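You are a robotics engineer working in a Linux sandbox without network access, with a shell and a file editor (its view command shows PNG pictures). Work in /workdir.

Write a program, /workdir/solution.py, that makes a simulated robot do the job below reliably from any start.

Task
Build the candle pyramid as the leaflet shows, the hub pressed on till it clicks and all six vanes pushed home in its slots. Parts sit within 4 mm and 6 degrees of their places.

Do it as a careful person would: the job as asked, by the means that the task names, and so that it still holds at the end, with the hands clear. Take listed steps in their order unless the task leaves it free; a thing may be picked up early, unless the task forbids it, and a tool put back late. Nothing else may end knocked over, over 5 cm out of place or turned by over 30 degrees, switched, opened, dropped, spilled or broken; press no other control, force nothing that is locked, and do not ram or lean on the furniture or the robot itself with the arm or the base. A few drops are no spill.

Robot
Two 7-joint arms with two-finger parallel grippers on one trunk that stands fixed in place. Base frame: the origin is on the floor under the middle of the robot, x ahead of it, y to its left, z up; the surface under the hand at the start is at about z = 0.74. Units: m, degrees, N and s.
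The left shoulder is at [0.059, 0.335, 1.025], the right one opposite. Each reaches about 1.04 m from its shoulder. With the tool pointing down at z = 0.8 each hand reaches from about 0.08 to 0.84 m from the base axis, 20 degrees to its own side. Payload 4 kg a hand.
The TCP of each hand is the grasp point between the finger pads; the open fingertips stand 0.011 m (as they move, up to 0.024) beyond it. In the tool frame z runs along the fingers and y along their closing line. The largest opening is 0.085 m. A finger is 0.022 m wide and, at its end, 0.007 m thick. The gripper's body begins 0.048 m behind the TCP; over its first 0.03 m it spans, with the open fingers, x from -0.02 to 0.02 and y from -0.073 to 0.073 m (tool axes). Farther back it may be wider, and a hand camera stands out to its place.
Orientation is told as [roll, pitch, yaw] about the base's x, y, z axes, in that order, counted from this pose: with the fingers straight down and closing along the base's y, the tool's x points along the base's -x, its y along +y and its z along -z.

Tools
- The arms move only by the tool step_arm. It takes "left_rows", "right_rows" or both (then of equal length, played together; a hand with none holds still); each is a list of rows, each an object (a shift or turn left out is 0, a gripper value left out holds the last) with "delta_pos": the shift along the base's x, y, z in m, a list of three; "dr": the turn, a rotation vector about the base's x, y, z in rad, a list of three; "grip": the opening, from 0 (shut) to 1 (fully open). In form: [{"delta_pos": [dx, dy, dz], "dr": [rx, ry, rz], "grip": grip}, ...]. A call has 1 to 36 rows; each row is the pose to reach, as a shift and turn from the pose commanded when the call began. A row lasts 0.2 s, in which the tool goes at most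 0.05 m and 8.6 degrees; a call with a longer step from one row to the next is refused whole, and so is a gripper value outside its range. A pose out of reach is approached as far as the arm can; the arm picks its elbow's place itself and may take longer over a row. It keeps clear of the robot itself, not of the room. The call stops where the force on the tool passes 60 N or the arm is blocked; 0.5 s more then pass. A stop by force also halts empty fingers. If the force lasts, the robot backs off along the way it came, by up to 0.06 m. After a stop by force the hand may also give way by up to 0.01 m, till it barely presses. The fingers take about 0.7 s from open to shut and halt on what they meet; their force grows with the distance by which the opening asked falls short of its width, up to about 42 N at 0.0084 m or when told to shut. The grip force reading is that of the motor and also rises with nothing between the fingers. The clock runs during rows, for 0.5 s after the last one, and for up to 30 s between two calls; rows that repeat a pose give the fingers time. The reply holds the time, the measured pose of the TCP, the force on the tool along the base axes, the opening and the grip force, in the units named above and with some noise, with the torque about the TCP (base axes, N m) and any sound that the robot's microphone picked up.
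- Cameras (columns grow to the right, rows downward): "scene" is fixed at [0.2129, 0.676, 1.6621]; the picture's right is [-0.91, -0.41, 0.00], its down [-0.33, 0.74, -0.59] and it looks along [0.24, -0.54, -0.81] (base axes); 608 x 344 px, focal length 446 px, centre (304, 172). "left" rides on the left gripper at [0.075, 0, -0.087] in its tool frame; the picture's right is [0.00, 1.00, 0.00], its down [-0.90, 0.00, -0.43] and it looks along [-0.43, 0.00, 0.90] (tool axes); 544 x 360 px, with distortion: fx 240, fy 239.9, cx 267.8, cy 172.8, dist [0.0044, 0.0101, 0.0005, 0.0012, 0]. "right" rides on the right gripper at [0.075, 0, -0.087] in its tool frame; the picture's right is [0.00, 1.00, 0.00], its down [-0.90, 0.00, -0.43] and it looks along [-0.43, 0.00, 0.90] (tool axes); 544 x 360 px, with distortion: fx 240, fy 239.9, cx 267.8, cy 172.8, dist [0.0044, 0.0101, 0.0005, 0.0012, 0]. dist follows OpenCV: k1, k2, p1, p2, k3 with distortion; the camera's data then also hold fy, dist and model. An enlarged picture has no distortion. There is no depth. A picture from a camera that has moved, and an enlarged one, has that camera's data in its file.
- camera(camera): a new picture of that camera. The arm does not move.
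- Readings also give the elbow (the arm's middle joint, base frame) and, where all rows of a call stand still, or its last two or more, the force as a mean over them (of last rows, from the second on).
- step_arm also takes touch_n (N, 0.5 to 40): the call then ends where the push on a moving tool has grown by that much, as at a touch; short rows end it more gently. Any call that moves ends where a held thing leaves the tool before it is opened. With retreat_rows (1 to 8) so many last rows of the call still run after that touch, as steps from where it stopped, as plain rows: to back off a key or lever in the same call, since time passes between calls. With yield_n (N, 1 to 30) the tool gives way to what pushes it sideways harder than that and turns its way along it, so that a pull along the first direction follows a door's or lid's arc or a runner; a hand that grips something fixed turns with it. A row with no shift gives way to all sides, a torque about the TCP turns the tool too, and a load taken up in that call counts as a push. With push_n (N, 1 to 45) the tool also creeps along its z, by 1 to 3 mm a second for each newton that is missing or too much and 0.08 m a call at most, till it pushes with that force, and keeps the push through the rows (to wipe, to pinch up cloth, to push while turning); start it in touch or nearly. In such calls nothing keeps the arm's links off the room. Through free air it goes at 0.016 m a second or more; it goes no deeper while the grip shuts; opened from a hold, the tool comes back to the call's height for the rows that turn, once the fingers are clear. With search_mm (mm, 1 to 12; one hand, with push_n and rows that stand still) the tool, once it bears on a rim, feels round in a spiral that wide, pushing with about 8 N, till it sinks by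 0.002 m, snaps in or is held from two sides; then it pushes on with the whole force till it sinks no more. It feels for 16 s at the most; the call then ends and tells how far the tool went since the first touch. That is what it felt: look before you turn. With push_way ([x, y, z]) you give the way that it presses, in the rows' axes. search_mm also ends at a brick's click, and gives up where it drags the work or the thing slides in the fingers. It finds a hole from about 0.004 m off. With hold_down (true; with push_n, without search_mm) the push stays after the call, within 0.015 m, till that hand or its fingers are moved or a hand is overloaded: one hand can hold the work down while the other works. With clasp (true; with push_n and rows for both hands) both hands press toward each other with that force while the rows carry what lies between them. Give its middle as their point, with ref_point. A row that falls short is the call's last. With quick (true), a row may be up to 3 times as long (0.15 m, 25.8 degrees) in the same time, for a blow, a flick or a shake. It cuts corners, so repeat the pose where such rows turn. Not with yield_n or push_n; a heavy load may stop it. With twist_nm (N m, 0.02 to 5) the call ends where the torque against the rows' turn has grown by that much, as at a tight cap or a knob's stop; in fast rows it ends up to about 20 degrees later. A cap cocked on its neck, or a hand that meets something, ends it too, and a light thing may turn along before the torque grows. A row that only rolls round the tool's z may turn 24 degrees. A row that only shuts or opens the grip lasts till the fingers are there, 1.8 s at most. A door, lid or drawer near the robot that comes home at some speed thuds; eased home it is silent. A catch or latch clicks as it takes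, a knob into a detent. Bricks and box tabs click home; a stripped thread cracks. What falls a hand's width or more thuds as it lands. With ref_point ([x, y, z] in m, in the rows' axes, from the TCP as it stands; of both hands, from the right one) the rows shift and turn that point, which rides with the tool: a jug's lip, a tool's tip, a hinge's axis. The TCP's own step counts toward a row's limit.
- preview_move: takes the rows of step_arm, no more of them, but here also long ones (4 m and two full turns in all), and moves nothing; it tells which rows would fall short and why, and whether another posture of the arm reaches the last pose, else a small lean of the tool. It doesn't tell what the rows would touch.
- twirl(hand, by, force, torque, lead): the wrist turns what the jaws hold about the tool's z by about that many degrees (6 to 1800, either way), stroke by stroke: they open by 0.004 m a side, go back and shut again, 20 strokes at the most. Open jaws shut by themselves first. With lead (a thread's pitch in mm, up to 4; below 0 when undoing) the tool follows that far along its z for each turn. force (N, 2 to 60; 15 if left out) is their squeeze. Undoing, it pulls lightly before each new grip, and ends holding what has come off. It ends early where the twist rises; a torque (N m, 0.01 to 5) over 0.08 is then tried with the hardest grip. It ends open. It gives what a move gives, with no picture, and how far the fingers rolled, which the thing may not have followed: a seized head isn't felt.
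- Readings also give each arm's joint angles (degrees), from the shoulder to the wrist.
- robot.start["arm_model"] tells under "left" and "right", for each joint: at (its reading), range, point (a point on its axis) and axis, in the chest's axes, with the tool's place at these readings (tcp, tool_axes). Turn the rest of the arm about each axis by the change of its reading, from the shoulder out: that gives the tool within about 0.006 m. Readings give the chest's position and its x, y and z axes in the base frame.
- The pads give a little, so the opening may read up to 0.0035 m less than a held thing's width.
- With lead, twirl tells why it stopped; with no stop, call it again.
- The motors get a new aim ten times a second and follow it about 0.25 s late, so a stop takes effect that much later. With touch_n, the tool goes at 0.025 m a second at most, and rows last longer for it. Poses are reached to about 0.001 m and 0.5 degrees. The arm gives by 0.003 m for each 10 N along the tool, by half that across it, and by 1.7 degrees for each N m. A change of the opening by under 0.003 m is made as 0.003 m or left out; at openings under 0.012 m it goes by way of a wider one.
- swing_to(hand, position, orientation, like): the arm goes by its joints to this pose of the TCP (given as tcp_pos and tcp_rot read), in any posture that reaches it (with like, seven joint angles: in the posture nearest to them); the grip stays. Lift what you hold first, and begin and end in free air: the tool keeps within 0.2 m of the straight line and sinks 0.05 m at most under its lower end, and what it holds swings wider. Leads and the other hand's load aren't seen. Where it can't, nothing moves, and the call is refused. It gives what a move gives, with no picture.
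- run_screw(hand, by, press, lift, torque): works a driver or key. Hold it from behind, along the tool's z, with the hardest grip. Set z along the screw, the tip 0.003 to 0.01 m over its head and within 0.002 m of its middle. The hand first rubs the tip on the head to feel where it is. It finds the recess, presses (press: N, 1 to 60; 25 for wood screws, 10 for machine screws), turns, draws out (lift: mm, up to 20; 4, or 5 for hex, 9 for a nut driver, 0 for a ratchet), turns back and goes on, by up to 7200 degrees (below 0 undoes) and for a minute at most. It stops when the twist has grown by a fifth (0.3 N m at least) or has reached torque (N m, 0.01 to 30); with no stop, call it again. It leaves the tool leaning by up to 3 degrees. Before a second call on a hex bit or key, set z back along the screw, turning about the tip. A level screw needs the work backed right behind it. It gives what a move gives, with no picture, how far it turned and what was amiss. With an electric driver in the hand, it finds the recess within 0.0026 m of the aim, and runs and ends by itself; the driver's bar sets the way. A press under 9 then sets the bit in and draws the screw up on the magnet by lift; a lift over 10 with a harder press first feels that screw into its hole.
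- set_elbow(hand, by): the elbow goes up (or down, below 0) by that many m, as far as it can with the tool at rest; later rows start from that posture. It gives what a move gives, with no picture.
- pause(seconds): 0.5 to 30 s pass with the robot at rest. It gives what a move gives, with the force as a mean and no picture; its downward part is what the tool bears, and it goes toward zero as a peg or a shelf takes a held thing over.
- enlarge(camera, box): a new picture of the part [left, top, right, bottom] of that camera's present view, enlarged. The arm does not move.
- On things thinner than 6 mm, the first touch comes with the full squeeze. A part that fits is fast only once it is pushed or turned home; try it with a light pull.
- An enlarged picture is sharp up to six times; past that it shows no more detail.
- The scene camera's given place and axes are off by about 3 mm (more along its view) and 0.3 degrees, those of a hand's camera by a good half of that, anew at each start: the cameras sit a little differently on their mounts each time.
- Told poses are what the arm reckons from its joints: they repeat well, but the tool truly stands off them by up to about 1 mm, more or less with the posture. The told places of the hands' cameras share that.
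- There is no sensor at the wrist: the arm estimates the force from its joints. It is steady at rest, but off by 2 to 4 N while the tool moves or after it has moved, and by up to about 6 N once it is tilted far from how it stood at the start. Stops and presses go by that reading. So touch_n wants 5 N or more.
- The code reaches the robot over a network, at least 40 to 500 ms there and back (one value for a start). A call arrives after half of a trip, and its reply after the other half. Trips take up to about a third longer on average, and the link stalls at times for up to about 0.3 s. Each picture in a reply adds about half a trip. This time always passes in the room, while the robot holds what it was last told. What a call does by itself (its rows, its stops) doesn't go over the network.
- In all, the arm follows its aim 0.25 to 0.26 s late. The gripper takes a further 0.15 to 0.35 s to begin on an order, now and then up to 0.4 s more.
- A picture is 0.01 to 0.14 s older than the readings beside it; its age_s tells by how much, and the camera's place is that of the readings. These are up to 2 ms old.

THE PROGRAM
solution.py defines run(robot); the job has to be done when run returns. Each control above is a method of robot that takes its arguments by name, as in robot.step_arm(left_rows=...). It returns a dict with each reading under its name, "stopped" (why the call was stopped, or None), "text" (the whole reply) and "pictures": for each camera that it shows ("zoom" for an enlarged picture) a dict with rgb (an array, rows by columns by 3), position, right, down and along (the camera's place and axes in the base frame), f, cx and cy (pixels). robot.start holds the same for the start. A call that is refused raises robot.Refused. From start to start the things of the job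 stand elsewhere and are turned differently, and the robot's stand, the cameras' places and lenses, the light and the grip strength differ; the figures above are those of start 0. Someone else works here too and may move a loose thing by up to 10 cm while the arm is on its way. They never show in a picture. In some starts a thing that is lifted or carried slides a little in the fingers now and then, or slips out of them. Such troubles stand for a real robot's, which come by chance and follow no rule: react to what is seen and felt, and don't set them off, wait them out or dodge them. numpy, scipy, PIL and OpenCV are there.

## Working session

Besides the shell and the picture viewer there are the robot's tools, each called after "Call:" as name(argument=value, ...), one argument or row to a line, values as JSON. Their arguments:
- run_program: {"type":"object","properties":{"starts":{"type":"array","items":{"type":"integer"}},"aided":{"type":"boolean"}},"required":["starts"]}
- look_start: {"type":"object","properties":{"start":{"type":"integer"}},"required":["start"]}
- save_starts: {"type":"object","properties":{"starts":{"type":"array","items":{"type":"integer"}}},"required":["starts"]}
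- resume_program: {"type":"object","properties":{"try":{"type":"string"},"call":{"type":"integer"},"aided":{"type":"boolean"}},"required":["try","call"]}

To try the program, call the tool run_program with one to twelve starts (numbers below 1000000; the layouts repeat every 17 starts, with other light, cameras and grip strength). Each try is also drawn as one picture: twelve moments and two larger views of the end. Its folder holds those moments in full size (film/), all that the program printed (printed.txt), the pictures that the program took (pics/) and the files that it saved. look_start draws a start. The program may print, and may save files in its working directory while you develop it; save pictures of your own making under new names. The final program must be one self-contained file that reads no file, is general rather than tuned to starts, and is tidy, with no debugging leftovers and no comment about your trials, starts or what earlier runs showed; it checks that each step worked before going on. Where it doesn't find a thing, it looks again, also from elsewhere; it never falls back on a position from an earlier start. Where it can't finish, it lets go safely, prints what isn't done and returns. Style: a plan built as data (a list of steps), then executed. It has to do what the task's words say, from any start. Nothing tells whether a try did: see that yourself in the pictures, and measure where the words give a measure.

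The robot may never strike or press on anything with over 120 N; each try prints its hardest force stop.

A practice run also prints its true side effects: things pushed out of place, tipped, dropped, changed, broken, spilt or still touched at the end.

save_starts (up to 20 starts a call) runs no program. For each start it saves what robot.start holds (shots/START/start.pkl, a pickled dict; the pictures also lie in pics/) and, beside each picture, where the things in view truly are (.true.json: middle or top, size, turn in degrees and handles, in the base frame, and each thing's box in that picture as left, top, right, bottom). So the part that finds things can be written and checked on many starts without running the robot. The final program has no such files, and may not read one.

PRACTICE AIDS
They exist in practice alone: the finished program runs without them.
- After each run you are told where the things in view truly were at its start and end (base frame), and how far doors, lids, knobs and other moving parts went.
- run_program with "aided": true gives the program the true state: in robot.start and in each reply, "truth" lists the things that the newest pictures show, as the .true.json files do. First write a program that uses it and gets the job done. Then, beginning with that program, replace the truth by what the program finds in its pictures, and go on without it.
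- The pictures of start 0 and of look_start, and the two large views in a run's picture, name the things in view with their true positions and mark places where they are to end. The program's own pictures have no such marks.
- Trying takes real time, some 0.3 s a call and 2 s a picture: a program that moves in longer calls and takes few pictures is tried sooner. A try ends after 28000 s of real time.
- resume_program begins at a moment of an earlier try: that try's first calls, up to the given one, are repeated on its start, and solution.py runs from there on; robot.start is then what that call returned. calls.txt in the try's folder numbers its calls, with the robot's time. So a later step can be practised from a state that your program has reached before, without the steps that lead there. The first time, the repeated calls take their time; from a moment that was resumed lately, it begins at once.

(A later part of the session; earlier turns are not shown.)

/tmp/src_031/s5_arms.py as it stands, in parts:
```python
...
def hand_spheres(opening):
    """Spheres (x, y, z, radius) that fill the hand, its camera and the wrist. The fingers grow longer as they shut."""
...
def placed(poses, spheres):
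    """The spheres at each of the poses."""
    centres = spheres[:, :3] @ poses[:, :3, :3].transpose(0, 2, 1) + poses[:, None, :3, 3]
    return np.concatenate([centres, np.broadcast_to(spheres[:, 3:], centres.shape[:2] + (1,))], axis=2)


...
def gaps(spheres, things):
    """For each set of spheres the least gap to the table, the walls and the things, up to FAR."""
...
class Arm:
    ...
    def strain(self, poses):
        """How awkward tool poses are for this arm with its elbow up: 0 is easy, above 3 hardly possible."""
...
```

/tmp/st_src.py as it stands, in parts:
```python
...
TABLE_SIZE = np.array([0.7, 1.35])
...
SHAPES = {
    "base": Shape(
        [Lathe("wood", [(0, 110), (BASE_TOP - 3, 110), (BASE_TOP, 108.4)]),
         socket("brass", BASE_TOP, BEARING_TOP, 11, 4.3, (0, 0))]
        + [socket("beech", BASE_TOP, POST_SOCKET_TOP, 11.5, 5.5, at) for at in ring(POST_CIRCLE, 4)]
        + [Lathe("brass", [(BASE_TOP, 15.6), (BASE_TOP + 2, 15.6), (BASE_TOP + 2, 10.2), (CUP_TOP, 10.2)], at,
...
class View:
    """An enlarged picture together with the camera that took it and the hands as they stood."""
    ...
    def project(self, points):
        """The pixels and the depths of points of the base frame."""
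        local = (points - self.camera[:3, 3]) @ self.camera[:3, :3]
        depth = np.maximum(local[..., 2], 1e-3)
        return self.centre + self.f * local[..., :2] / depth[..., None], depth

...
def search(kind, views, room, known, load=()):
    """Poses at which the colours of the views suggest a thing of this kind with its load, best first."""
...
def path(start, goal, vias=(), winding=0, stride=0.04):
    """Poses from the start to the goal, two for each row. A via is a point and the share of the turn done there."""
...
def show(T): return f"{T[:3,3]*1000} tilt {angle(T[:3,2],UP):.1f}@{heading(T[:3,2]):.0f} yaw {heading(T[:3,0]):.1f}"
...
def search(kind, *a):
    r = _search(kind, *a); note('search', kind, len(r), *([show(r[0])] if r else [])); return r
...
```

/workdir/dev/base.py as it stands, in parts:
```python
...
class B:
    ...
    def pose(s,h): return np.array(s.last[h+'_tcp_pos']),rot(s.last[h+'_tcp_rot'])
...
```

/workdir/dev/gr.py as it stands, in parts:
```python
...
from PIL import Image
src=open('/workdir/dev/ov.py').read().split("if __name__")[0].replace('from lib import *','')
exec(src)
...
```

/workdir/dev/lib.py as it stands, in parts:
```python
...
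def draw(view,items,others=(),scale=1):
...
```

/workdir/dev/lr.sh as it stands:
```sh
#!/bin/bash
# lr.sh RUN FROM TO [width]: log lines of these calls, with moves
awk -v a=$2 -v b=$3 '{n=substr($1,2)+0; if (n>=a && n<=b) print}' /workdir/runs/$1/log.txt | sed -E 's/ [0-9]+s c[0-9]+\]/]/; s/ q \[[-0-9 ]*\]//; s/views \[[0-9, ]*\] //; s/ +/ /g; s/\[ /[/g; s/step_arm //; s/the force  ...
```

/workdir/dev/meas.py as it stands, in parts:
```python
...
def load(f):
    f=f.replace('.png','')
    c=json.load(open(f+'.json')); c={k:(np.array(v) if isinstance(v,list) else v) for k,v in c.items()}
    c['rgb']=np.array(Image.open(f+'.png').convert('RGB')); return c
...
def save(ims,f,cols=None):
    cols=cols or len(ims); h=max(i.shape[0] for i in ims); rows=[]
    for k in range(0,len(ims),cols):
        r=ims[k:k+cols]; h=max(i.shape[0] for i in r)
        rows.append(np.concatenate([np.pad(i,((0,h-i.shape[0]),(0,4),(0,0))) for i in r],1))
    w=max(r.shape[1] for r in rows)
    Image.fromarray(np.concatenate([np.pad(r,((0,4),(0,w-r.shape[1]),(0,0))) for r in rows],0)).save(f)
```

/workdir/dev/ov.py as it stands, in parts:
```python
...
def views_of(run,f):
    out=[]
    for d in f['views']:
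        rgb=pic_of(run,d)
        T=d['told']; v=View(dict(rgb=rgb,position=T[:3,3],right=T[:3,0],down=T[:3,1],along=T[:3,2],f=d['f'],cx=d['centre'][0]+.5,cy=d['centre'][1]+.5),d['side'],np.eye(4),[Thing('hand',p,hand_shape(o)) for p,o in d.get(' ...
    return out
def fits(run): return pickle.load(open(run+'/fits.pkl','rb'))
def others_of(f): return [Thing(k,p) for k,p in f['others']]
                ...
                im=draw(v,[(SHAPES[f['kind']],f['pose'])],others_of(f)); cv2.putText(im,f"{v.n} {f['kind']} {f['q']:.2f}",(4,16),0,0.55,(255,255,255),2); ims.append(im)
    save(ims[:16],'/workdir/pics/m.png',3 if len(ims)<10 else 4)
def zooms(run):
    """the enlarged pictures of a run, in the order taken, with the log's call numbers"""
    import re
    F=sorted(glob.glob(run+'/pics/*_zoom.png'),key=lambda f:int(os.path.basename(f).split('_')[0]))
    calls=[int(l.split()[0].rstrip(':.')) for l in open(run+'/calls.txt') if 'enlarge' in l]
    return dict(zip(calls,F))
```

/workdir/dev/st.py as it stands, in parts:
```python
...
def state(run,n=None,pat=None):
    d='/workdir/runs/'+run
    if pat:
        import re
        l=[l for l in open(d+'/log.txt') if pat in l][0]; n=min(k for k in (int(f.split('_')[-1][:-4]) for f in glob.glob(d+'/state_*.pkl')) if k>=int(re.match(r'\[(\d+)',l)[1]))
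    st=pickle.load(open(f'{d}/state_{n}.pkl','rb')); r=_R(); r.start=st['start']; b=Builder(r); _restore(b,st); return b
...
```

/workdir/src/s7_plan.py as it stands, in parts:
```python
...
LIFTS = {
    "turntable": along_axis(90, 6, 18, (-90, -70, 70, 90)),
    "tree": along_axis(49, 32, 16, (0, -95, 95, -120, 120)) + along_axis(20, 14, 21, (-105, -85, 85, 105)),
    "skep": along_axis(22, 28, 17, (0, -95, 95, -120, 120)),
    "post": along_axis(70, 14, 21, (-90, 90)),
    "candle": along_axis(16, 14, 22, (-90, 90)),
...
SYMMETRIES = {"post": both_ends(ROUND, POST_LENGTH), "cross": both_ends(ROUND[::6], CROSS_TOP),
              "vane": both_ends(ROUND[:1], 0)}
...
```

```bash
cd /workdir; for s in 1 3 6 10; do echo == $s; grep -E "GRASP|TROUBLE|GOOD|DROP|identify|search vane" runs/032_start$s/log.txt | sed 's/| in .*//; s/views.*->//' | cut -c1-150 | uniq -f3 | tail -n +3 | head -24; done
```

```text
== 1
[46 92s c9] GOOD 1 [ 0.53 -0.2   0.38] [ 0.38  1.09 -0.1 ]
[47 94s c9] DROP right [ 309.49 -396.48  916.37] tilt 90.0@169 yaw -101.2
[48 96s c9] TROUBLE dropped by the hook 
[69 130s c9] search vane 7 [ 284.55 -573.15  760.39] tilt 10.0@-2 yaw -115.3
[74 142s c10] search vane 0
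[74 142s c10] identify vane q 0.15 n 353  [ 290.81 -577.35  768.21] tilt 10.1@-45 yaw -121.4
[74 142s c10] TROUBLE the vane is not where it seemed to be 
[88 168s c11] search vane 0
[88 168s c11] TROUBLE no vane is to be seen 
[104 192s c11] search vane 0
[104 192s c11] TROUBLE no vane is to be seen 
[118 216s c12] search vane 0
[118 216s c12] TROUBLE no vane is to be seen 
[133 242s c13] search vane 0
[133 242s c13] TROUBLE no vane is to be seen 
[152 280s c13] search vane 1 [ 256.23 -667.6   741.77] tilt 48.5@-80 yaw 76.3
[156 287s c13] search vane 0
[156 287s c13] identify vane q 0.06 n 345  [ 249.63 -666.89  743.59] tilt 49.7@-76 yaw 71.2
[156 287s c13] TROUBLE the vane is not where it seemed to be 
[171 322s c14] search vane 0
[171 322s c14] TROUBLE no vane is to be seen 
[187 346s c15] search vane 0
[187 346s c15] TROUBLE no vane is to be seen 
== 3
[46 92s c9] GOOD 1 [-4.2  -0.25  9.09] [-0.37 -5.4  -0.41]
[47 94s c9] DROP right [ 316.48 -232.78  910.4 ] tilt 91.1@157 yaw -112.9
[48 96s c9] TROUBLE dropped by the hook 
[69 130s c10] search vane 16 [ 302.25 -216.43  743.18] tilt 11.1@123 yaw -132.8
[73 137s c10] search vane 16 [ 302.13 -217.54  741.86] tilt 2.2@105 yaw -135.9
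[73 137s c10] identify vane q 0.71 n 308  [ 302.97 -216.71  741.77] tilt 0.0@138 yaw -135.8
[73 137s c12] TROUBLE no grasp of the vane is free 
[78 149s c12] search vane 16 [ 303.06 -217.62  742.61] tilt 7.7@-35 yaw -136.3
[78 149s c12] identify vane q 0.68 n 354  [ 302.95 -216.73  741.4 ] tilt 0.1@38 yaw -135.7
[78 149s c12] TROUBLE no grasp of the vane is free 
[84 163s c13] search vane 16 [ 303.48 -217.43  741.88] tilt 1.7@106 yaw -136.4
[84 163s c13] identify vane q 0.71 n 357  [ 302.89 -216.89  741.97] tilt 0.1@-138 yaw -135.9
[84 163s c14] TROUBLE no grasp of the vane is free 
[89 176s c14] search vane 16 [ 303.05 -216.48  742.4 ] tilt 2.1@-35 yaw -135.6
[89 176s c14] identify vane q 0.77 n 290  [ 302.96 -216.63  741.88] tilt 0.1@167 yaw -135.8
[89 176s c16] TROUBLE no grasp of the vane is free 
[94 187s c16] search vane 16 [ 302.23 -215.56  744.06] tilt 0.6@-168 yaw -134.3
[94 187s c16] identify vane q 0.71 n 321  [ 302.91 -216.57  741.48] tilt 0.1@172 yaw -135.8
[94 187s c17] TROUBLE no grasp of the vane is free 
[100 202s c17] search vane 16 [ 302.11 -216.93  742.04] tilt 1.3@128 yaw -135.8
[100 202s c18] identify vane q 0.73 n 339  [ 302.98 -216.69  741.51] tilt 0.0@-150 yaw -135.8
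[100 202s c19] TROUBLE no grasp of the vane is free 
[105 214s c19] search vane 16 [ 303.85 -216.52  742.14] tilt 3.2@-4 yaw -136.1
[105 214s c19] identify vane q 0.78 n 336  [ 303.04 -216.92  741.85] tilt 0.1@147 yaw -135.8
== 6
[46 105s c9] GOOD 1 [-0.95 -0.08  2.71] [ 0.17  0.28 -0.1 ]
[47 108s c9] DROP right [ 556.47 -308.47  896.77] tilt 89.9@131 yaw -138.8
[48 110s c9] TROUBLE dropped by the hook 
[72 162s c10] search vane 13 [ 555.28 -314.53  778.38] tilt 13.9@-111 yaw -114.3
[77 173s c10] search vane 14 [ 565.16 -314.35  767.37] tilt 15.9@-31 yaw -120.9
[77 173s c10] identify vane q 0.66 n 305  [ 566.28 -315.    759.26] tilt 17.9@-21 yaw -121.7
[77 173s c12] GRASP right vane [ 566.28 -315.    759.26] tilt 17.9@-21 yaw -121.7 lean 19 vs axis 12 cost 4.0 room 9
[85 194s c12] TROUBLE the vane is not in the fingers 
[102 226s c13] search vane 16 [ 556.31 -302.79  783.6 ] tilt 1.9@34 yaw -116.0
[106 235s c13] search vane 16 [ 562.95 -313.26  762.72] tilt 4.0@34 yaw -119.7
[106 235s c13] identify vane q 0.73 n 265  [ 560.75 -312.25  759.81] tilt 10.4@-4 yaw -117.9
[106 235s c14] GRASP right vane [ 560.75 -312.25  759.81] tilt 10.4@-4 yaw -117.9 lean 10 vs axis 0 cost 0.0 room 18
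[114 252s c14] TROUBLE the vane is not in the fingers 
[135 291s c15] search vane 0
[135 291s c15] TROUBLE no vane is to be seen 
[154 329s c15] search vane 16 [ 561.2  -312.28  752.04] tilt 10.0@23 yaw -117.9
[159 339s c16] search vane 16 [ 554.27 -309.02  760.5 ] tilt 10.3@-5 yaw -111.2
[159 339s c16] identify vane q 0.70 n 361  [ 557.47 -309.91  759.88] tilt 18.1@-15 yaw -114.1
[159 339s c17] GRASP right vane [ 557.47 -309.91  759.88] tilt 18.1@-15 yaw -114.1 lean 18 vs axis 0 cost 2.0 room 9
[166 355s c17] TROUBLE the vane is not in the fingers 
[187 394s c17] search vane 16 [ 555.94 -311.77  747.31] tilt 12.8@82 yaw -115.0
[192 406s c18] search vane 16 [ 549.46 -308.96  762.64] tilt 9.5@-15 yaw -108.5
[192 406s c18] identify vane q 0.67 n 326  [ 551.34 -307.27  758.82] tilt 15.9@-8 yaw -109.1
[192 406s c19] GRASP right vane [ 551.34 -307.27  758.82] tilt 15.9@-8 yaw -109.1 lean 18 vs axis 12 cost 4.0 room 9
== 10
[46 94s c10] GOOD 1 [-5.28 -0.3   6.47] [ 0.04 -3.47 -0.11]
[47 97s c10] DROP right [ 338.36 -406.68  980.95] tilt 89.9@-165 yaw -74.5
[48 98s c10] TROUBLE dropped by the hook 
[68 131s c10] search vane 11 [ 355.38 -550.37  743.96] tilt 10.9@-108 yaw 92.8
[72 139s c11] search vane 16 [ 359.67 -454.82  765.68] tilt 13.1@-75 yaw -97.5
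[72 139s c11] identify vane q 0.77 n 311  [ 359.93 -454.89  762.12] tilt 10.8@-88 yaw -97.7
[72 139s c13] GRASP right vane [ 359.93 -454.89  762.12] tilt 10.8@-88 yaw -97.7 lean 11 vs axis 0 cost 0.5 room 18
[84 171s c18] GRASP left vane [483.27 247.96 936.81] tilt 67.3@-105 yaw 144.3 lean 23 vs axis 90 cost 0.5 room 18
[97 202s c19] GOOD 2 [-0.7  -0.37  1.76] [ 0.13 -0.04 -0.12]
[98 205s c19] TROUBLE the left hand did not get through: stopped in row 11 (left hand): the held thing left the tool; the commanded pose is now the me
[114 234s c20] search vane 0
[114 234s c20] TROUBLE no vane is to be seen 
[128 258s c21] search vane 0
[128 258s c21] TROUBLE no vane is to be seen 
[140 280s c21] search vane 0
[140 280s c21] TROUBLE no vane is to be seen 
[156 308s c22] search vane 0
[156 308s c22] TROUBLE no vane is to be seen 
[168 330s c23] search vane 0
[168 330s c23] TROUBLE no vane is to be seen 
[182 355s c23] search vane 0
[182 355s c23] TROUBLE no vane is to be seen 
[199 384s c24] search vane 0
[199 384s c24] TROUBLE no vane is to be seen 
```

```bash
cd /workdir; grep -E "GRASP|TROUBLE|GOOD|DROP|identify" runs/032_start6/log.txt | sed 's/| in .*//; s/views.*->//' | cut -c1-150 | tail -n +18 | head -12; ls runs/032_start6/film | tr '\n' ' '; python3 - <<'EOF'
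import sys; sys.path.insert(0,'/workdir/dev')
from ov import *
ims=[]
for r,c in (('1',74),('3',73),('6',77),('6',106),('6',159),('10',72)):
    run='/workdir/runs/032_start'+r
    f=[f for f in fits(run) if f['call']==c and f['kind']=='vane'][0]
    v=views_of(run,f)[0]; im=draw(v,[(SHAPES['vane'],f['pose'])],others_of(f)); cv2.putText(im,f"{r}:{c}",(4,16),0,0.55,(255,255,255),2); ims.append(im)
save(ims,'/workdir/pics/m.png',3)
EOF
```

```text
[215 454s c20] GOOD 2 [-0.17 -1.35 -0.23] [-0.34  0.25 -1.17]
[216 460s c20] DROP left [ 376.87 -406.06  940.9 ] tilt 41.3@-84 yaw 122.5
[217 461s c20] TROUBLE dropped by the hook 
[235 499s c21] TROUBLE no vane is to be seen 
[253 540s c21] TROUBLE no vane is to be seen 
[269 570s c22] TROUBLE no vane is to be seen 
[287 612s c23] TROUBLE no vane is to be seen 
[303 642s c23] TROUBLE no vane is to be seen 
[319 670s c24] TROUBLE no vane is to be seen 
[335 701s c25] TROUBLE no vane is to be seen 
[353 736s c25] TROUBLE no vane is to be seen 
00_0s.png 01_26s.png 02_59s.png 03_101s.png 04_131s.png 05_171s.png 06_218s.png 07_280s.png 08_347s.png 09_485s.png 10_603s.png 11_736s.png 
```

View /workdir/pics/m.png

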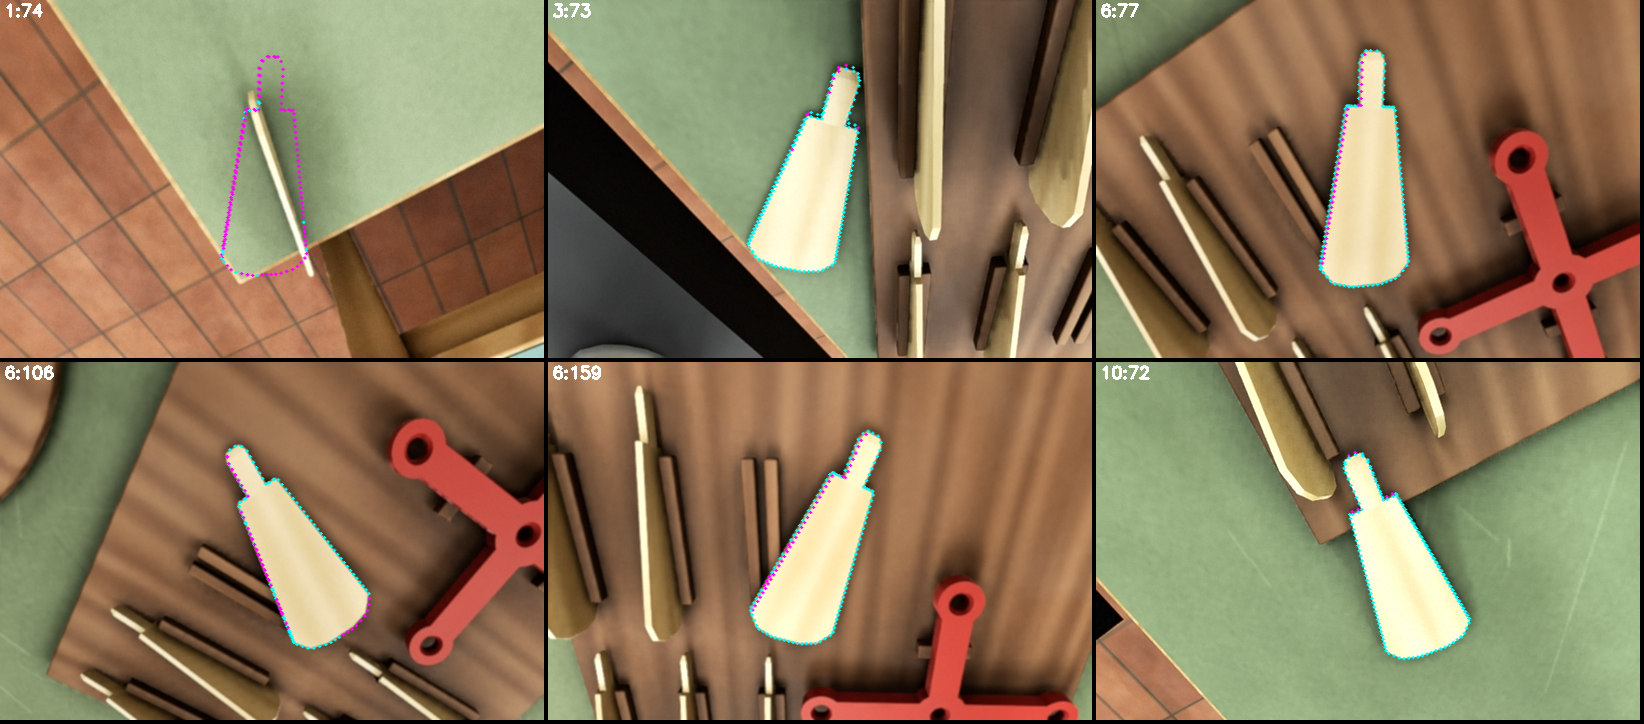

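```bash
cd /workdir; python3 - <<'EOF'
import glob,re
for f in sorted(glob.glob('runs/0*/log.txt')):
    g=None; 
    for l in open(f):
        if ' GRASP ' in l: g=l
        if 'left the tool' in l and '. step_arm' in l and g:
            t=lambda s:int(re.match(r'\[\d+ (\d+)s',s)[1])
            m=re.search(r'\[(-?[\d.]+), (-?[\d.]+), ([\d.]+)\]',l); gp=re.search(r'GRASP (\w+) (\w+) \[\s*(\S+)\s+(\S+)\s+([\d.]+)',g)
            print(f.split('/')[1],gp[1],gp[2],'from',gp[3],gp[4],'tcp',m[1],m[2],m[3],'dt',t(l)-t(g),re.search(r'step_arm \w+ (\d+)',l)[1],re.search(r'in row (\d+)',l)[1])
EOF
grep -c GRASP runs/0[123]*/log.txt | awk -F: '{s+=$2} END{print s}'
```

```text
024_start27 left skep from 602.43 74.28 tcp 0.3817 0.0014 0.8525 dt 28 21 19
024_start33 left hub from 388.89 59.85 tcp 0.389 0.0594 0.824 dt 42 6 6
030_start44 left turntable from 560.81 366.36 tcp 0.6505 0.406 0.9955 dt 21 21 5
030_start44 left turntable from 620.37 418.06 tcp 0.6206 0.3582 0.9368 dt 20 6 6
030_start46 left vane from 345.07 -247.87 tcp 0.5273 0.0387 1.0441 dt 141 6 5
030_start47 left vane from 342.19 -221.97 tcp 0.3172 -0.0108 1.1757 dt 176 21 21
030_start48 left skep from 515.23 273.81 tcp 0.5129 0.1828 0.9848 dt 43 19 10
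031_start42 right hub from 565.43 -198.05 tcp 0.5648 -0.1977 0.8376 dt 20 6 5
031_start47 right vane from 338.74 -355.75 tcp 0.3088 -0.4297 0.8301 dt 11 6 6
032_start10 left vane from 483.27 247.96 tcp 0.4482 0.047 1.0943 dt 34 20 11
496
```

```bash
cd /workdir; for c in 77 106 159 192; do dev/lr.sh 032_start6 $((c+3)) $((c+9)) 200 | grep -vE "RECOVER|STEP" | sed 's/ q \[.*\]//; s/| in .*//' | cut -c1-170; echo; done | head -44; dev/lr.sh 032_start10 75 80 200 | sed 's/ q \[.*\]//' | cut -c1-170
```

```text
[80] . right 10 [0.5818 -0.3431 0.8512] [-17.9 8.1 -125.2] F [-0.7 0.8 0.0] w 0.0189 
[81] fit vane q 0.70 n 89 moved [0.64 0.22 0.23] [0.24 -0.55 -0.03] -> [566.96 -314.79 759.96] tilt 17.4@-22 yaw -121.7
[82] . right 3 [0.5782 -0.335 0.8243] [-17.2 8.7 -125.2] F [-0.2 1.9 -1.2] w 0.0189 
[83] . right 4 {'touch_n': 10} [0.5705 -0.3231 0.7856] [-17.2 8.7 -125.2] F [-2.3 0.0 0.4] w 0.0189 
[84] . right 2 [0.5711 -0.3237 0.7833] [-17.5 8.3 -125.3] F [-2.2 -0.4 4.8] w 0.0189 
[85] . right 1 0.0 [0.5714 -0.3236 0.7823] [-17.5 8.3 -125.3] F [0.9 -1.0 1.2] w 0.0 
[85] TROUBLE the vane is not in the fingers 
[86] . right 1 0.0 [0.5714 -0.3236 0.7822] [-17.5 8.3 -125.3] F [0.9 -0.9 1.3] w 0.0 

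[109] . right 3 [0.5742 -0.3203 0.8543] [-9.3 -4.3 -118.1] F [-1.0 -0.5 -1.3] w 0.0279 
[110] fit vane q 0.67 n 234 moved [0.81 1.27 0.1 ] [1.26 1.03 -0.1 ] -> [561.58 -310.94 760.5 ] tilt 11.6@-10 yaw -117.9
[111] . right 3 [0.5708 -0.3208 0.8253] [-11.1 -3.4 -118.1] F [-0.5 0.3 0.1] w 0.0279 
[112] . right 4 {'touch_n': 10} [0.5626 -0.3185 0.7853] [-10.9 -3.7 -117.8] F [-0.1 -0.5 -0.9] w 0.0279 
[113] . right 2 [0.5631 -0.3184 0.7823] [-10.9 -3.7 -117.8] F [-1.2 0.8 2.5] w 0.0279 
[114] . right 1 0.0 [0.5628 -0.3187 0.782] [-10.9 -3.7 -117.8] F [0.5 0.7 0.8] w 0.0 
[114] TROUBLE the vane is not in the fingers 
[115] . right 1 0.0 [0.5628 -0.3187 0.782] [-10.9 -3.7 -117.8] F [0.4 0.6 1.0] w 0.0 

[162] fit vane q 0.75 n 135 moved [0.54 0.77 0.12] [-0.06 -1.07 -0.1 ] -> [558.14 -309.19 760.35] tilt 17.1@-16 yaw -114.2
[163] . right 3 [0.5736 -0.3215 0.8244] [-17.0 -2.2 -114.3] F [-0.5 0.1 0.2] w 0.0192 
[164] . right 4 {'touch_n': 10} [0.5612 -0.3193 0.7831] [-16.9 -2.7 -114.3] F [-0.9 0.4 -0.1] w 0.0189 
[165] . right 2 [0.5625 -0.3187 0.7824] [-16.7 -2.7 -114.3] F [-3.3 -1.3 4.0] w 0.0189 
[166] . right 1 0.0 [0.5626 -0.3178 0.7809] [-16.7 -2.7 -114.3] F [-0.3 -0.9 1.3] w 0.0 
[166] TROUBLE the vane is not in the fingers 
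[167] . right 1 0.0 [0.5625 -0.3179 0.7809] [-16.7 -2.7 -114.3] F [-0.4 -0.8 1.5] w 0.0 
[168] . right 1 0.11764705882352941 [0.5623 -0.3179 0.7813] [-16.7 -2.7 -114.3] F [-1.9 1.5 0.4] w 0.0096 

[195] fit vane q 0.85 n 161 moved [0.3 -0.28 0.68] [-0.09 -0.04 0.41] -> [551.28 -307.43 759.43] tilt 15.9@-7 yaw -108.7
[196] . right 3 [0.565 -0.3239 0.8245] [15.8 -8.4 67.7] F [-1.0 0.5 0.4] w 0.0192 
[197] . right 4 {'touch_n': 10} [0.5568 -0.3143 0.7855] [15.8 -8.4 68.2] F [-0.8 0.5 -0.1] w 0.0192 
[198] . right 2 [0.5566 -0.3148 0.7832] [15.6 -8.4 68.2] F [0.1 0.1 3.8] w 0.0192 
[199] . right 1 0.0 [0.5561 -0.3151 0.782] [15.6 -8.4 68.2] F [0.2 0.1 3.0] w 0.0099 
[200] . right 6 [0.5558 -0.3145 0.816] [15.6 -8.4 68.2] F [-1.2 0.2 -0.8] w 0.0099 
[201] find_in_hand[1] vane q 0.88 n 134 moved [0.24 0.31 2.18] [-1.11 -0.12 -0.45] -> [551.42 -307.42 791.67] tilt 15.5@-4 yaw -109.1

[75] fit vane q 0.92 n 226 moved [0.33 0.17 0.3 ] [0.3 -0.9 -0.25] -> [360.33 -454.8 762.81] tilt 11.2@-93 yaw -97.8
[76] . right 3 [0.3531 -0.5062 0.8192] [-1.0 11.3 -98.0] F [-0.5 0.4 0.0] w 0.0492 
[77] . right 4 {'touch_n': 10} [0.3552 -0.4985 0.7782] [-0.5 11.0 -97.9] F [-0.2 -0.2 0.0] w 0.0492 
[78] . right 2 [0.3548 -0.4985 0.7742] [-1.0 11.3 -98.0] F [-0.3 -0.2 0.2] w 0.0492 
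[79] . right 1 0.0 [0.3548 -0.4985 0.7743] [-1.0 11.3 -98.0] F [-0.2 -0.1 0.6] w 0.0324 
[80] . right 6 [0.3547 -0.4984 0.8097] [-1.0 11.3 -98.0] F [-0.3 0.8 0.8] w 0.0324 
```

```bash
cd /workdir; python3 - <<'EOF'
import sys; sys.path.insert(0,'/workdir/dev')
from ov import *
for s in (1,3,6,10):
    f=sorted(glob.glob(f'runs/032_start{s}/state_*.pkl'))[0]; print(s,pickle.load(open(f,'rb'))['room']['corner'],TABLE_SIZE)
Z=zooms('/workdir/runs/032_start10'); C=[c for c in Z if 99<c<=114]; print(C)
ims=[]
for c in C:
    im=np.array(Image.open(Z[c]).convert('RGB')); j=json.load(open(Z[c][:-3]+'json')); v=View(dict(j,rgb=im),'left',np.eye(4),[])
    p=v.project(np.array([[.179,.079,.741]]))[0][0]; cv2.circle(im,tuple(int(x) for x in p),25,(255,0,255),2); ims.append(cv2.resize(im,None,fx=.7,fy=.7,interpolation=cv2.INTER_AREA))
save(ims,'/workdir/pics/m.png',4)
EOF
```

```text
1 [ 0.215 -0.675] [0.7  1.35]
3 [ 0.215 -0.675] [0.7  1.35]
6 [ 0.265 -0.775] [0.7  1.35]
10 [ 0.215 -0.725] [0.7  1.35]
[105, 107, 111, 113]
```

View /workdir/pics/m.png

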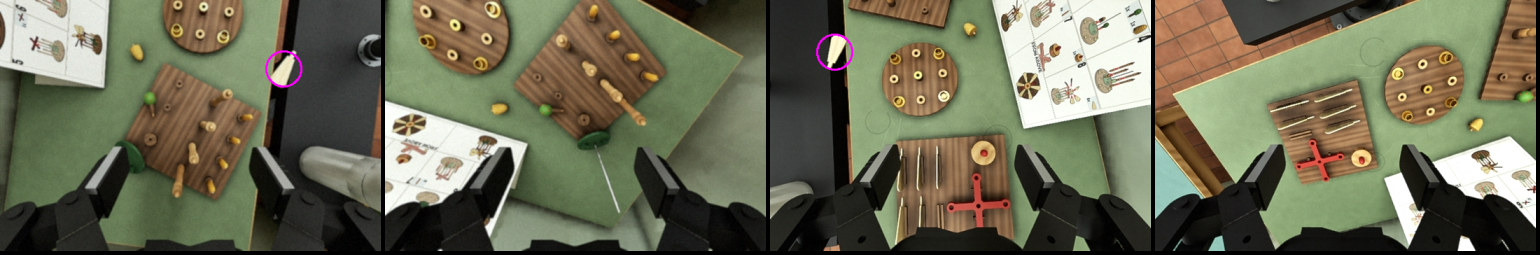

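```bash
cd /workdir; dev/lr.sh 032_start10 99 128 200 | cut -c1-130 | head -24; sed -n '/^def find_route/,/^def /p' src/s5_arms.py; grep -n "TRUNK =" -A3 src/s5_arms.py
```

```text
[99] . left 1 0.0 [0.4481 0.047 1.0946] [22.7 -3.4 159.2] F [-0.2 1.6 0.7] w 0.0 
[100] . left 1 0.11764705882352941 [0.4481 0.047 1.0947] [22.7 -3.4 159.2] F [-0.2 1.6 0.6] w 0.0099 
[101] . left 12 [0.4537 0.472 1.1757] [0.0 -0.4 120.0] F [0.1 -0.7 0.9] w 0.0099 
[102] . right 1 0.6129411764705882 [0.4535 -0.4715 1.1764] [-0.1 0.0 -119.8] F [-0.4 1.1 -1.0] w 0.052 
[102] ===== STEP vane
[103] . left 1 1.0 [0.4537 0.4719 1.1757] [0.0 -0.4 120.0] F [0.1 -0.7 0.8] w 0.0851 
[104] . left 8 [0.425 0.2889 1.1038] [0.2 25.5 97.5] F [0.7 0.7 1.0] w 0.0851 
[106] . left 14 [0.4385 0.2563 1.1128] [-0.3 3.8 23.4] F [-0.7 1.5 0.6] w 0.0851 
[108] . left 14 [0.4538 0.4726 1.176] [0.2 -0.2 119.9] F [-1.0 -1.0 1.7] w 0.0851 
[109] . right 1 1.0 [0.4534 -0.4715 1.1764] [-0.1 -0.1 -119.8] F [-0.5 0.0 -0.2] w 0.0851 
[110] . right 8 [0.5127 -0.2453 1.1039] [-0.2 32.3 -97.4] F [-0.3 0.9 0.9] w 0.0851 
[112] . right 15 [0.3397 -0.252 1.13] [0.4 4.9 -18.9] F [0.1 0.2 0.1] w 0.0851 
[114] . right 15 [0.4543 -0.4716 1.1762] [-0.3 0.2 -120.1] F [1.1 0.5 0.8] w 0.0851 
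[114] score vane 0.07
[114] search vane 0
[114] TROUBLE no vane is to be seen | in locate < spot < take_stock < _work < run < run < <module> < 
[114] RECOVER False
[114] ===== STEP vane
[115] . left 1 1.0 [0.4533 0.4719 1.1764] [0.2 -0.2 119.8] F [-0.4 0.1 1.8] w 0.0851 
[116] . left 9 [0.4219 0.1887 1.0913] [0.3 26.1 95.1] F [0.0 0.6 1.2] w 0.0851 
[118] . left 15 [0.6114 0.1873 1.1175] [-0.2 -2.7 11.4] F [-0.8 0.2 1.9] w 0.0851 
[120] . left 6 [0.4475 0.2965 1.1191] [0.1 -2.5 7.9] F [-0.4 -0.3 0.8] w 0.0851 
[122] . left 16 [0.4546 0.4718 1.1767] [-0.1 0.2 119.8] F [-0.1 -0.3 1.3] w 0.0851 
[123] . right 1 1.0 [0.4544 -0.4715 1.1759] [-0.3 0.2 -120.0] F [1.1 1.3 0.1] w 0.0851 
def find_route(arm, start, joints, goal, outline, things, other):
    """The best of some paths that keep the arm and its load off the things and off the other arm's body."""
    room, other = clearance(outline, things, other), other[other[:, 3] > 0.004]
    ends, rng, ways = room(np.array([start, goal])), np.random.default_rng(0), [[]]
    least = np.maximum(ends - 0.003, np.minimum(ends - 0.0005, 0.001))
    a, b = way_clear(start, room), way_clear(goal, room)
    leave = [np.r_[a, 0]] * (length(a - start[:3, 3]) > 0)
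    arrive = [np.r_[b, 1]] * (length(b - goal[:3, 3]) > 0)
    for level in np.arange(max(a[2], b[2]), max(a[2], b[2], 1.2) + 0.05, 0.045):
        first, last = np.r_[a[:2], level, 0], np.r_[b[:2], level, 1]
        inner = np.r_[0.38, (a[1] + b[1]) / 2 + 0.08 * arm.sign, level, 0.5]
        for middle in ([], [inner], [inner * [1, 1, 1, 0], inner * [1, 1, 1, 2]]):
            ways.append([*leave, first, *middle, last, *arrive])
    detours = []
    for _ in range(30):
        first, last = np.r_[a + UP * rng.uniform(0, 0.22), 0], np.r_[b + UP * rng.uniform(0, 0.22), 1]
        inner = np.r_[rng.uniform(0.3, 0.7), (a[1] + b[1]) / 2 + rng.normal(0, 0.15), rng.uniform(0.9, 1.2), rng.random()]
        detours.append([*leave, first, inner, last, *arrive])
    roll = wrapped(swing_and_twist(goal)[1] - swing_and_twist(start)[1])
    for choice in (ways, detours):
        paths = [path(start, goal, vias, winding) for winding in (0, -np.sign(roll)) for vias in choice]
        best, failures = None, 0
        for poses in sorted(paths, key=len):
            if failures > 14 or (best and best.cost < 0.01 * len(poses)):
                break
            steps = np.diff(poses[:, :3], axis=0, prepend=start[None, :3]) * [0.1, 0.1, 0.1, 1]
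            gone = np.cumsum(np.linalg.norm(steps, axis=(1, 2)))
            needed = np.minimum(least[0] + 0.04 * gone, least[1] + 0.04 * (gone[-1] - gone)).clip(None, 0.012)
            gap = room(poses)
            cost = 0.01 * len(poses) + 0.06 * np.sum((1 - gap / FAR) ** 2)
            if (gap < needed).any() or (best and cost >= best.cost):
                continue
            followed = arm.follow(joints, poses)
            if followed and gaps(followed[1], things).min() > 0.005 and between_bodies(followed[1], other).min() > 0.01:
                best = Route(poses, gap, followed[0], cost)
            else:
                failures += 1
        if best:
            return best
    return None
9:TRUNK = Shape([block("trunk", (-300, 160), (-450, 450), (0, 910)), block("trunk", (-300, 60), (-450, 450), (910, 1400))]
10-              + [Lathe("trunk", [(900, 90), (1180, 90)], (60, y)) for y in (-333, 333)])
11-
12-
```

```bash
cd /workdir/dev; cat > /tmp/a.py <<'EOF'
import sys; sys.path.insert(0,'/workdir/dev')
from st import *
import st
SHAPES.update({k+'_':SHAPES[k] for k in list(SHAPES)})
b=state('032_start3',79) if os.path.exists('/workdir/runs/032_start3/state_79.pkl') else state('032_start3',pat='[78 ')
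v=[t for t in b.things if t.kind=='vane' and not t.host][0]; print(show(v.pose))
arm=b.arms[1]
for i,g in enumerate(LIFTS['vane']):
        for own in SYMMETRIES['vane']:
            T=v.pose@own@g.pose
            if T[2,2]<0:
                S=placed(T[None],hand_spheres(g.width+0.009))
                print(i,'%.1f'%arm.strain(T[None])[0],'%.1f'%(gaps(S,[])[0]*1000),' '.join('%s %.1f'%(t.kind,gaps(S,[t])[0]*1000) for t in b.things if gaps(S,[t])[0]<min(0.001,gaps(S,[])[0]-1e-5)))
EOF
python3 /tmp/a.py | tail -21; sed -n '/^def gaps/,/^def /p' ../src/s5_arms.py
```

```text
9 2.8 2.5 vane -10.7 vane tray -6.6
10 4.7 1.1 vane -11.9 vane tray -7.6
11 0.8 1.7 vane -13.3 vane tray -6.4
12 11.2 1.7 vane -8.8 vane tray -8.0
13 0.1 2.2 vane -13.0 vane tray -5.8
14 25.7 2.2 vane tray -6.7
15 5.7 1.1 vane -11.9 vane tray -7.6
16 9.1 1.7 vane -8.8 vane tray -8.0
17 3.3 1.7 vane -13.3 vane tray -6.4
18 25.5 2.2 vane tray -6.7
19 2.8 2.2 vane -13.0 vane tray -5.8
20 9.6 0.8 vane -0.3
21 2.8 1.4 vane -1.3
22 18.9 1.4 vane 0.9 vane tray 0.5
23 0.4 1.9 vane -4.8
24 38.9 1.9 
25 9.1 0.8 vane -0.3
26 18.5 1.4 vane 0.9 vane tray 0.5
27 5.6 1.4 vane -1.3
28 38.9 1.9 
29 3.3 1.9 vane -4.8
def gaps(spheres, things):
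    """For each set of spheres the least gap to the table, the walls and the things, up to FAR."""
    centres, radii = spheres[..., :3], spheres[..., 3]
    low, high = (centres - radii[..., None]).min(axis=1), (centres + radii[..., None]).max(axis=1)
    gap = np.min([low[:, 2] - TABLE, 0.92 - high[:, 0], 0.76 - high[:, 1], 0.76 + low[:, 1]], axis=0).clip(None, FAR)
    for thing in things:
        corners = thing.corners()
        sets = np.flatnonzero(box_gaps(low, high, corners) < gap.clip(1e-6))
        if not len(sets):
            continue
        owner, member = np.nonzero(box_gaps(centres[sets], centres[sets], corners) - radii[sets] < gap[sets, None].clip(0))
        owner = sets[owner]
        local, radius = carry(inverse(thing.pose), centres[owner, member]), radii[owner, member]
        for solid in thing.shape.solids if len(owner) else ():
            bound = box_gaps(local, local, solid.corners)
            close = bound - radius < gap[owner]
            if close.any():
                distance = np.maximum(solid.distance(local[close]), np.where(bound[close] > 0, bound[close], -1))
                np.minimum.at(gap, owner[close], distance - radius[close])
    return gap


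def swing_and_twist(pose):
```

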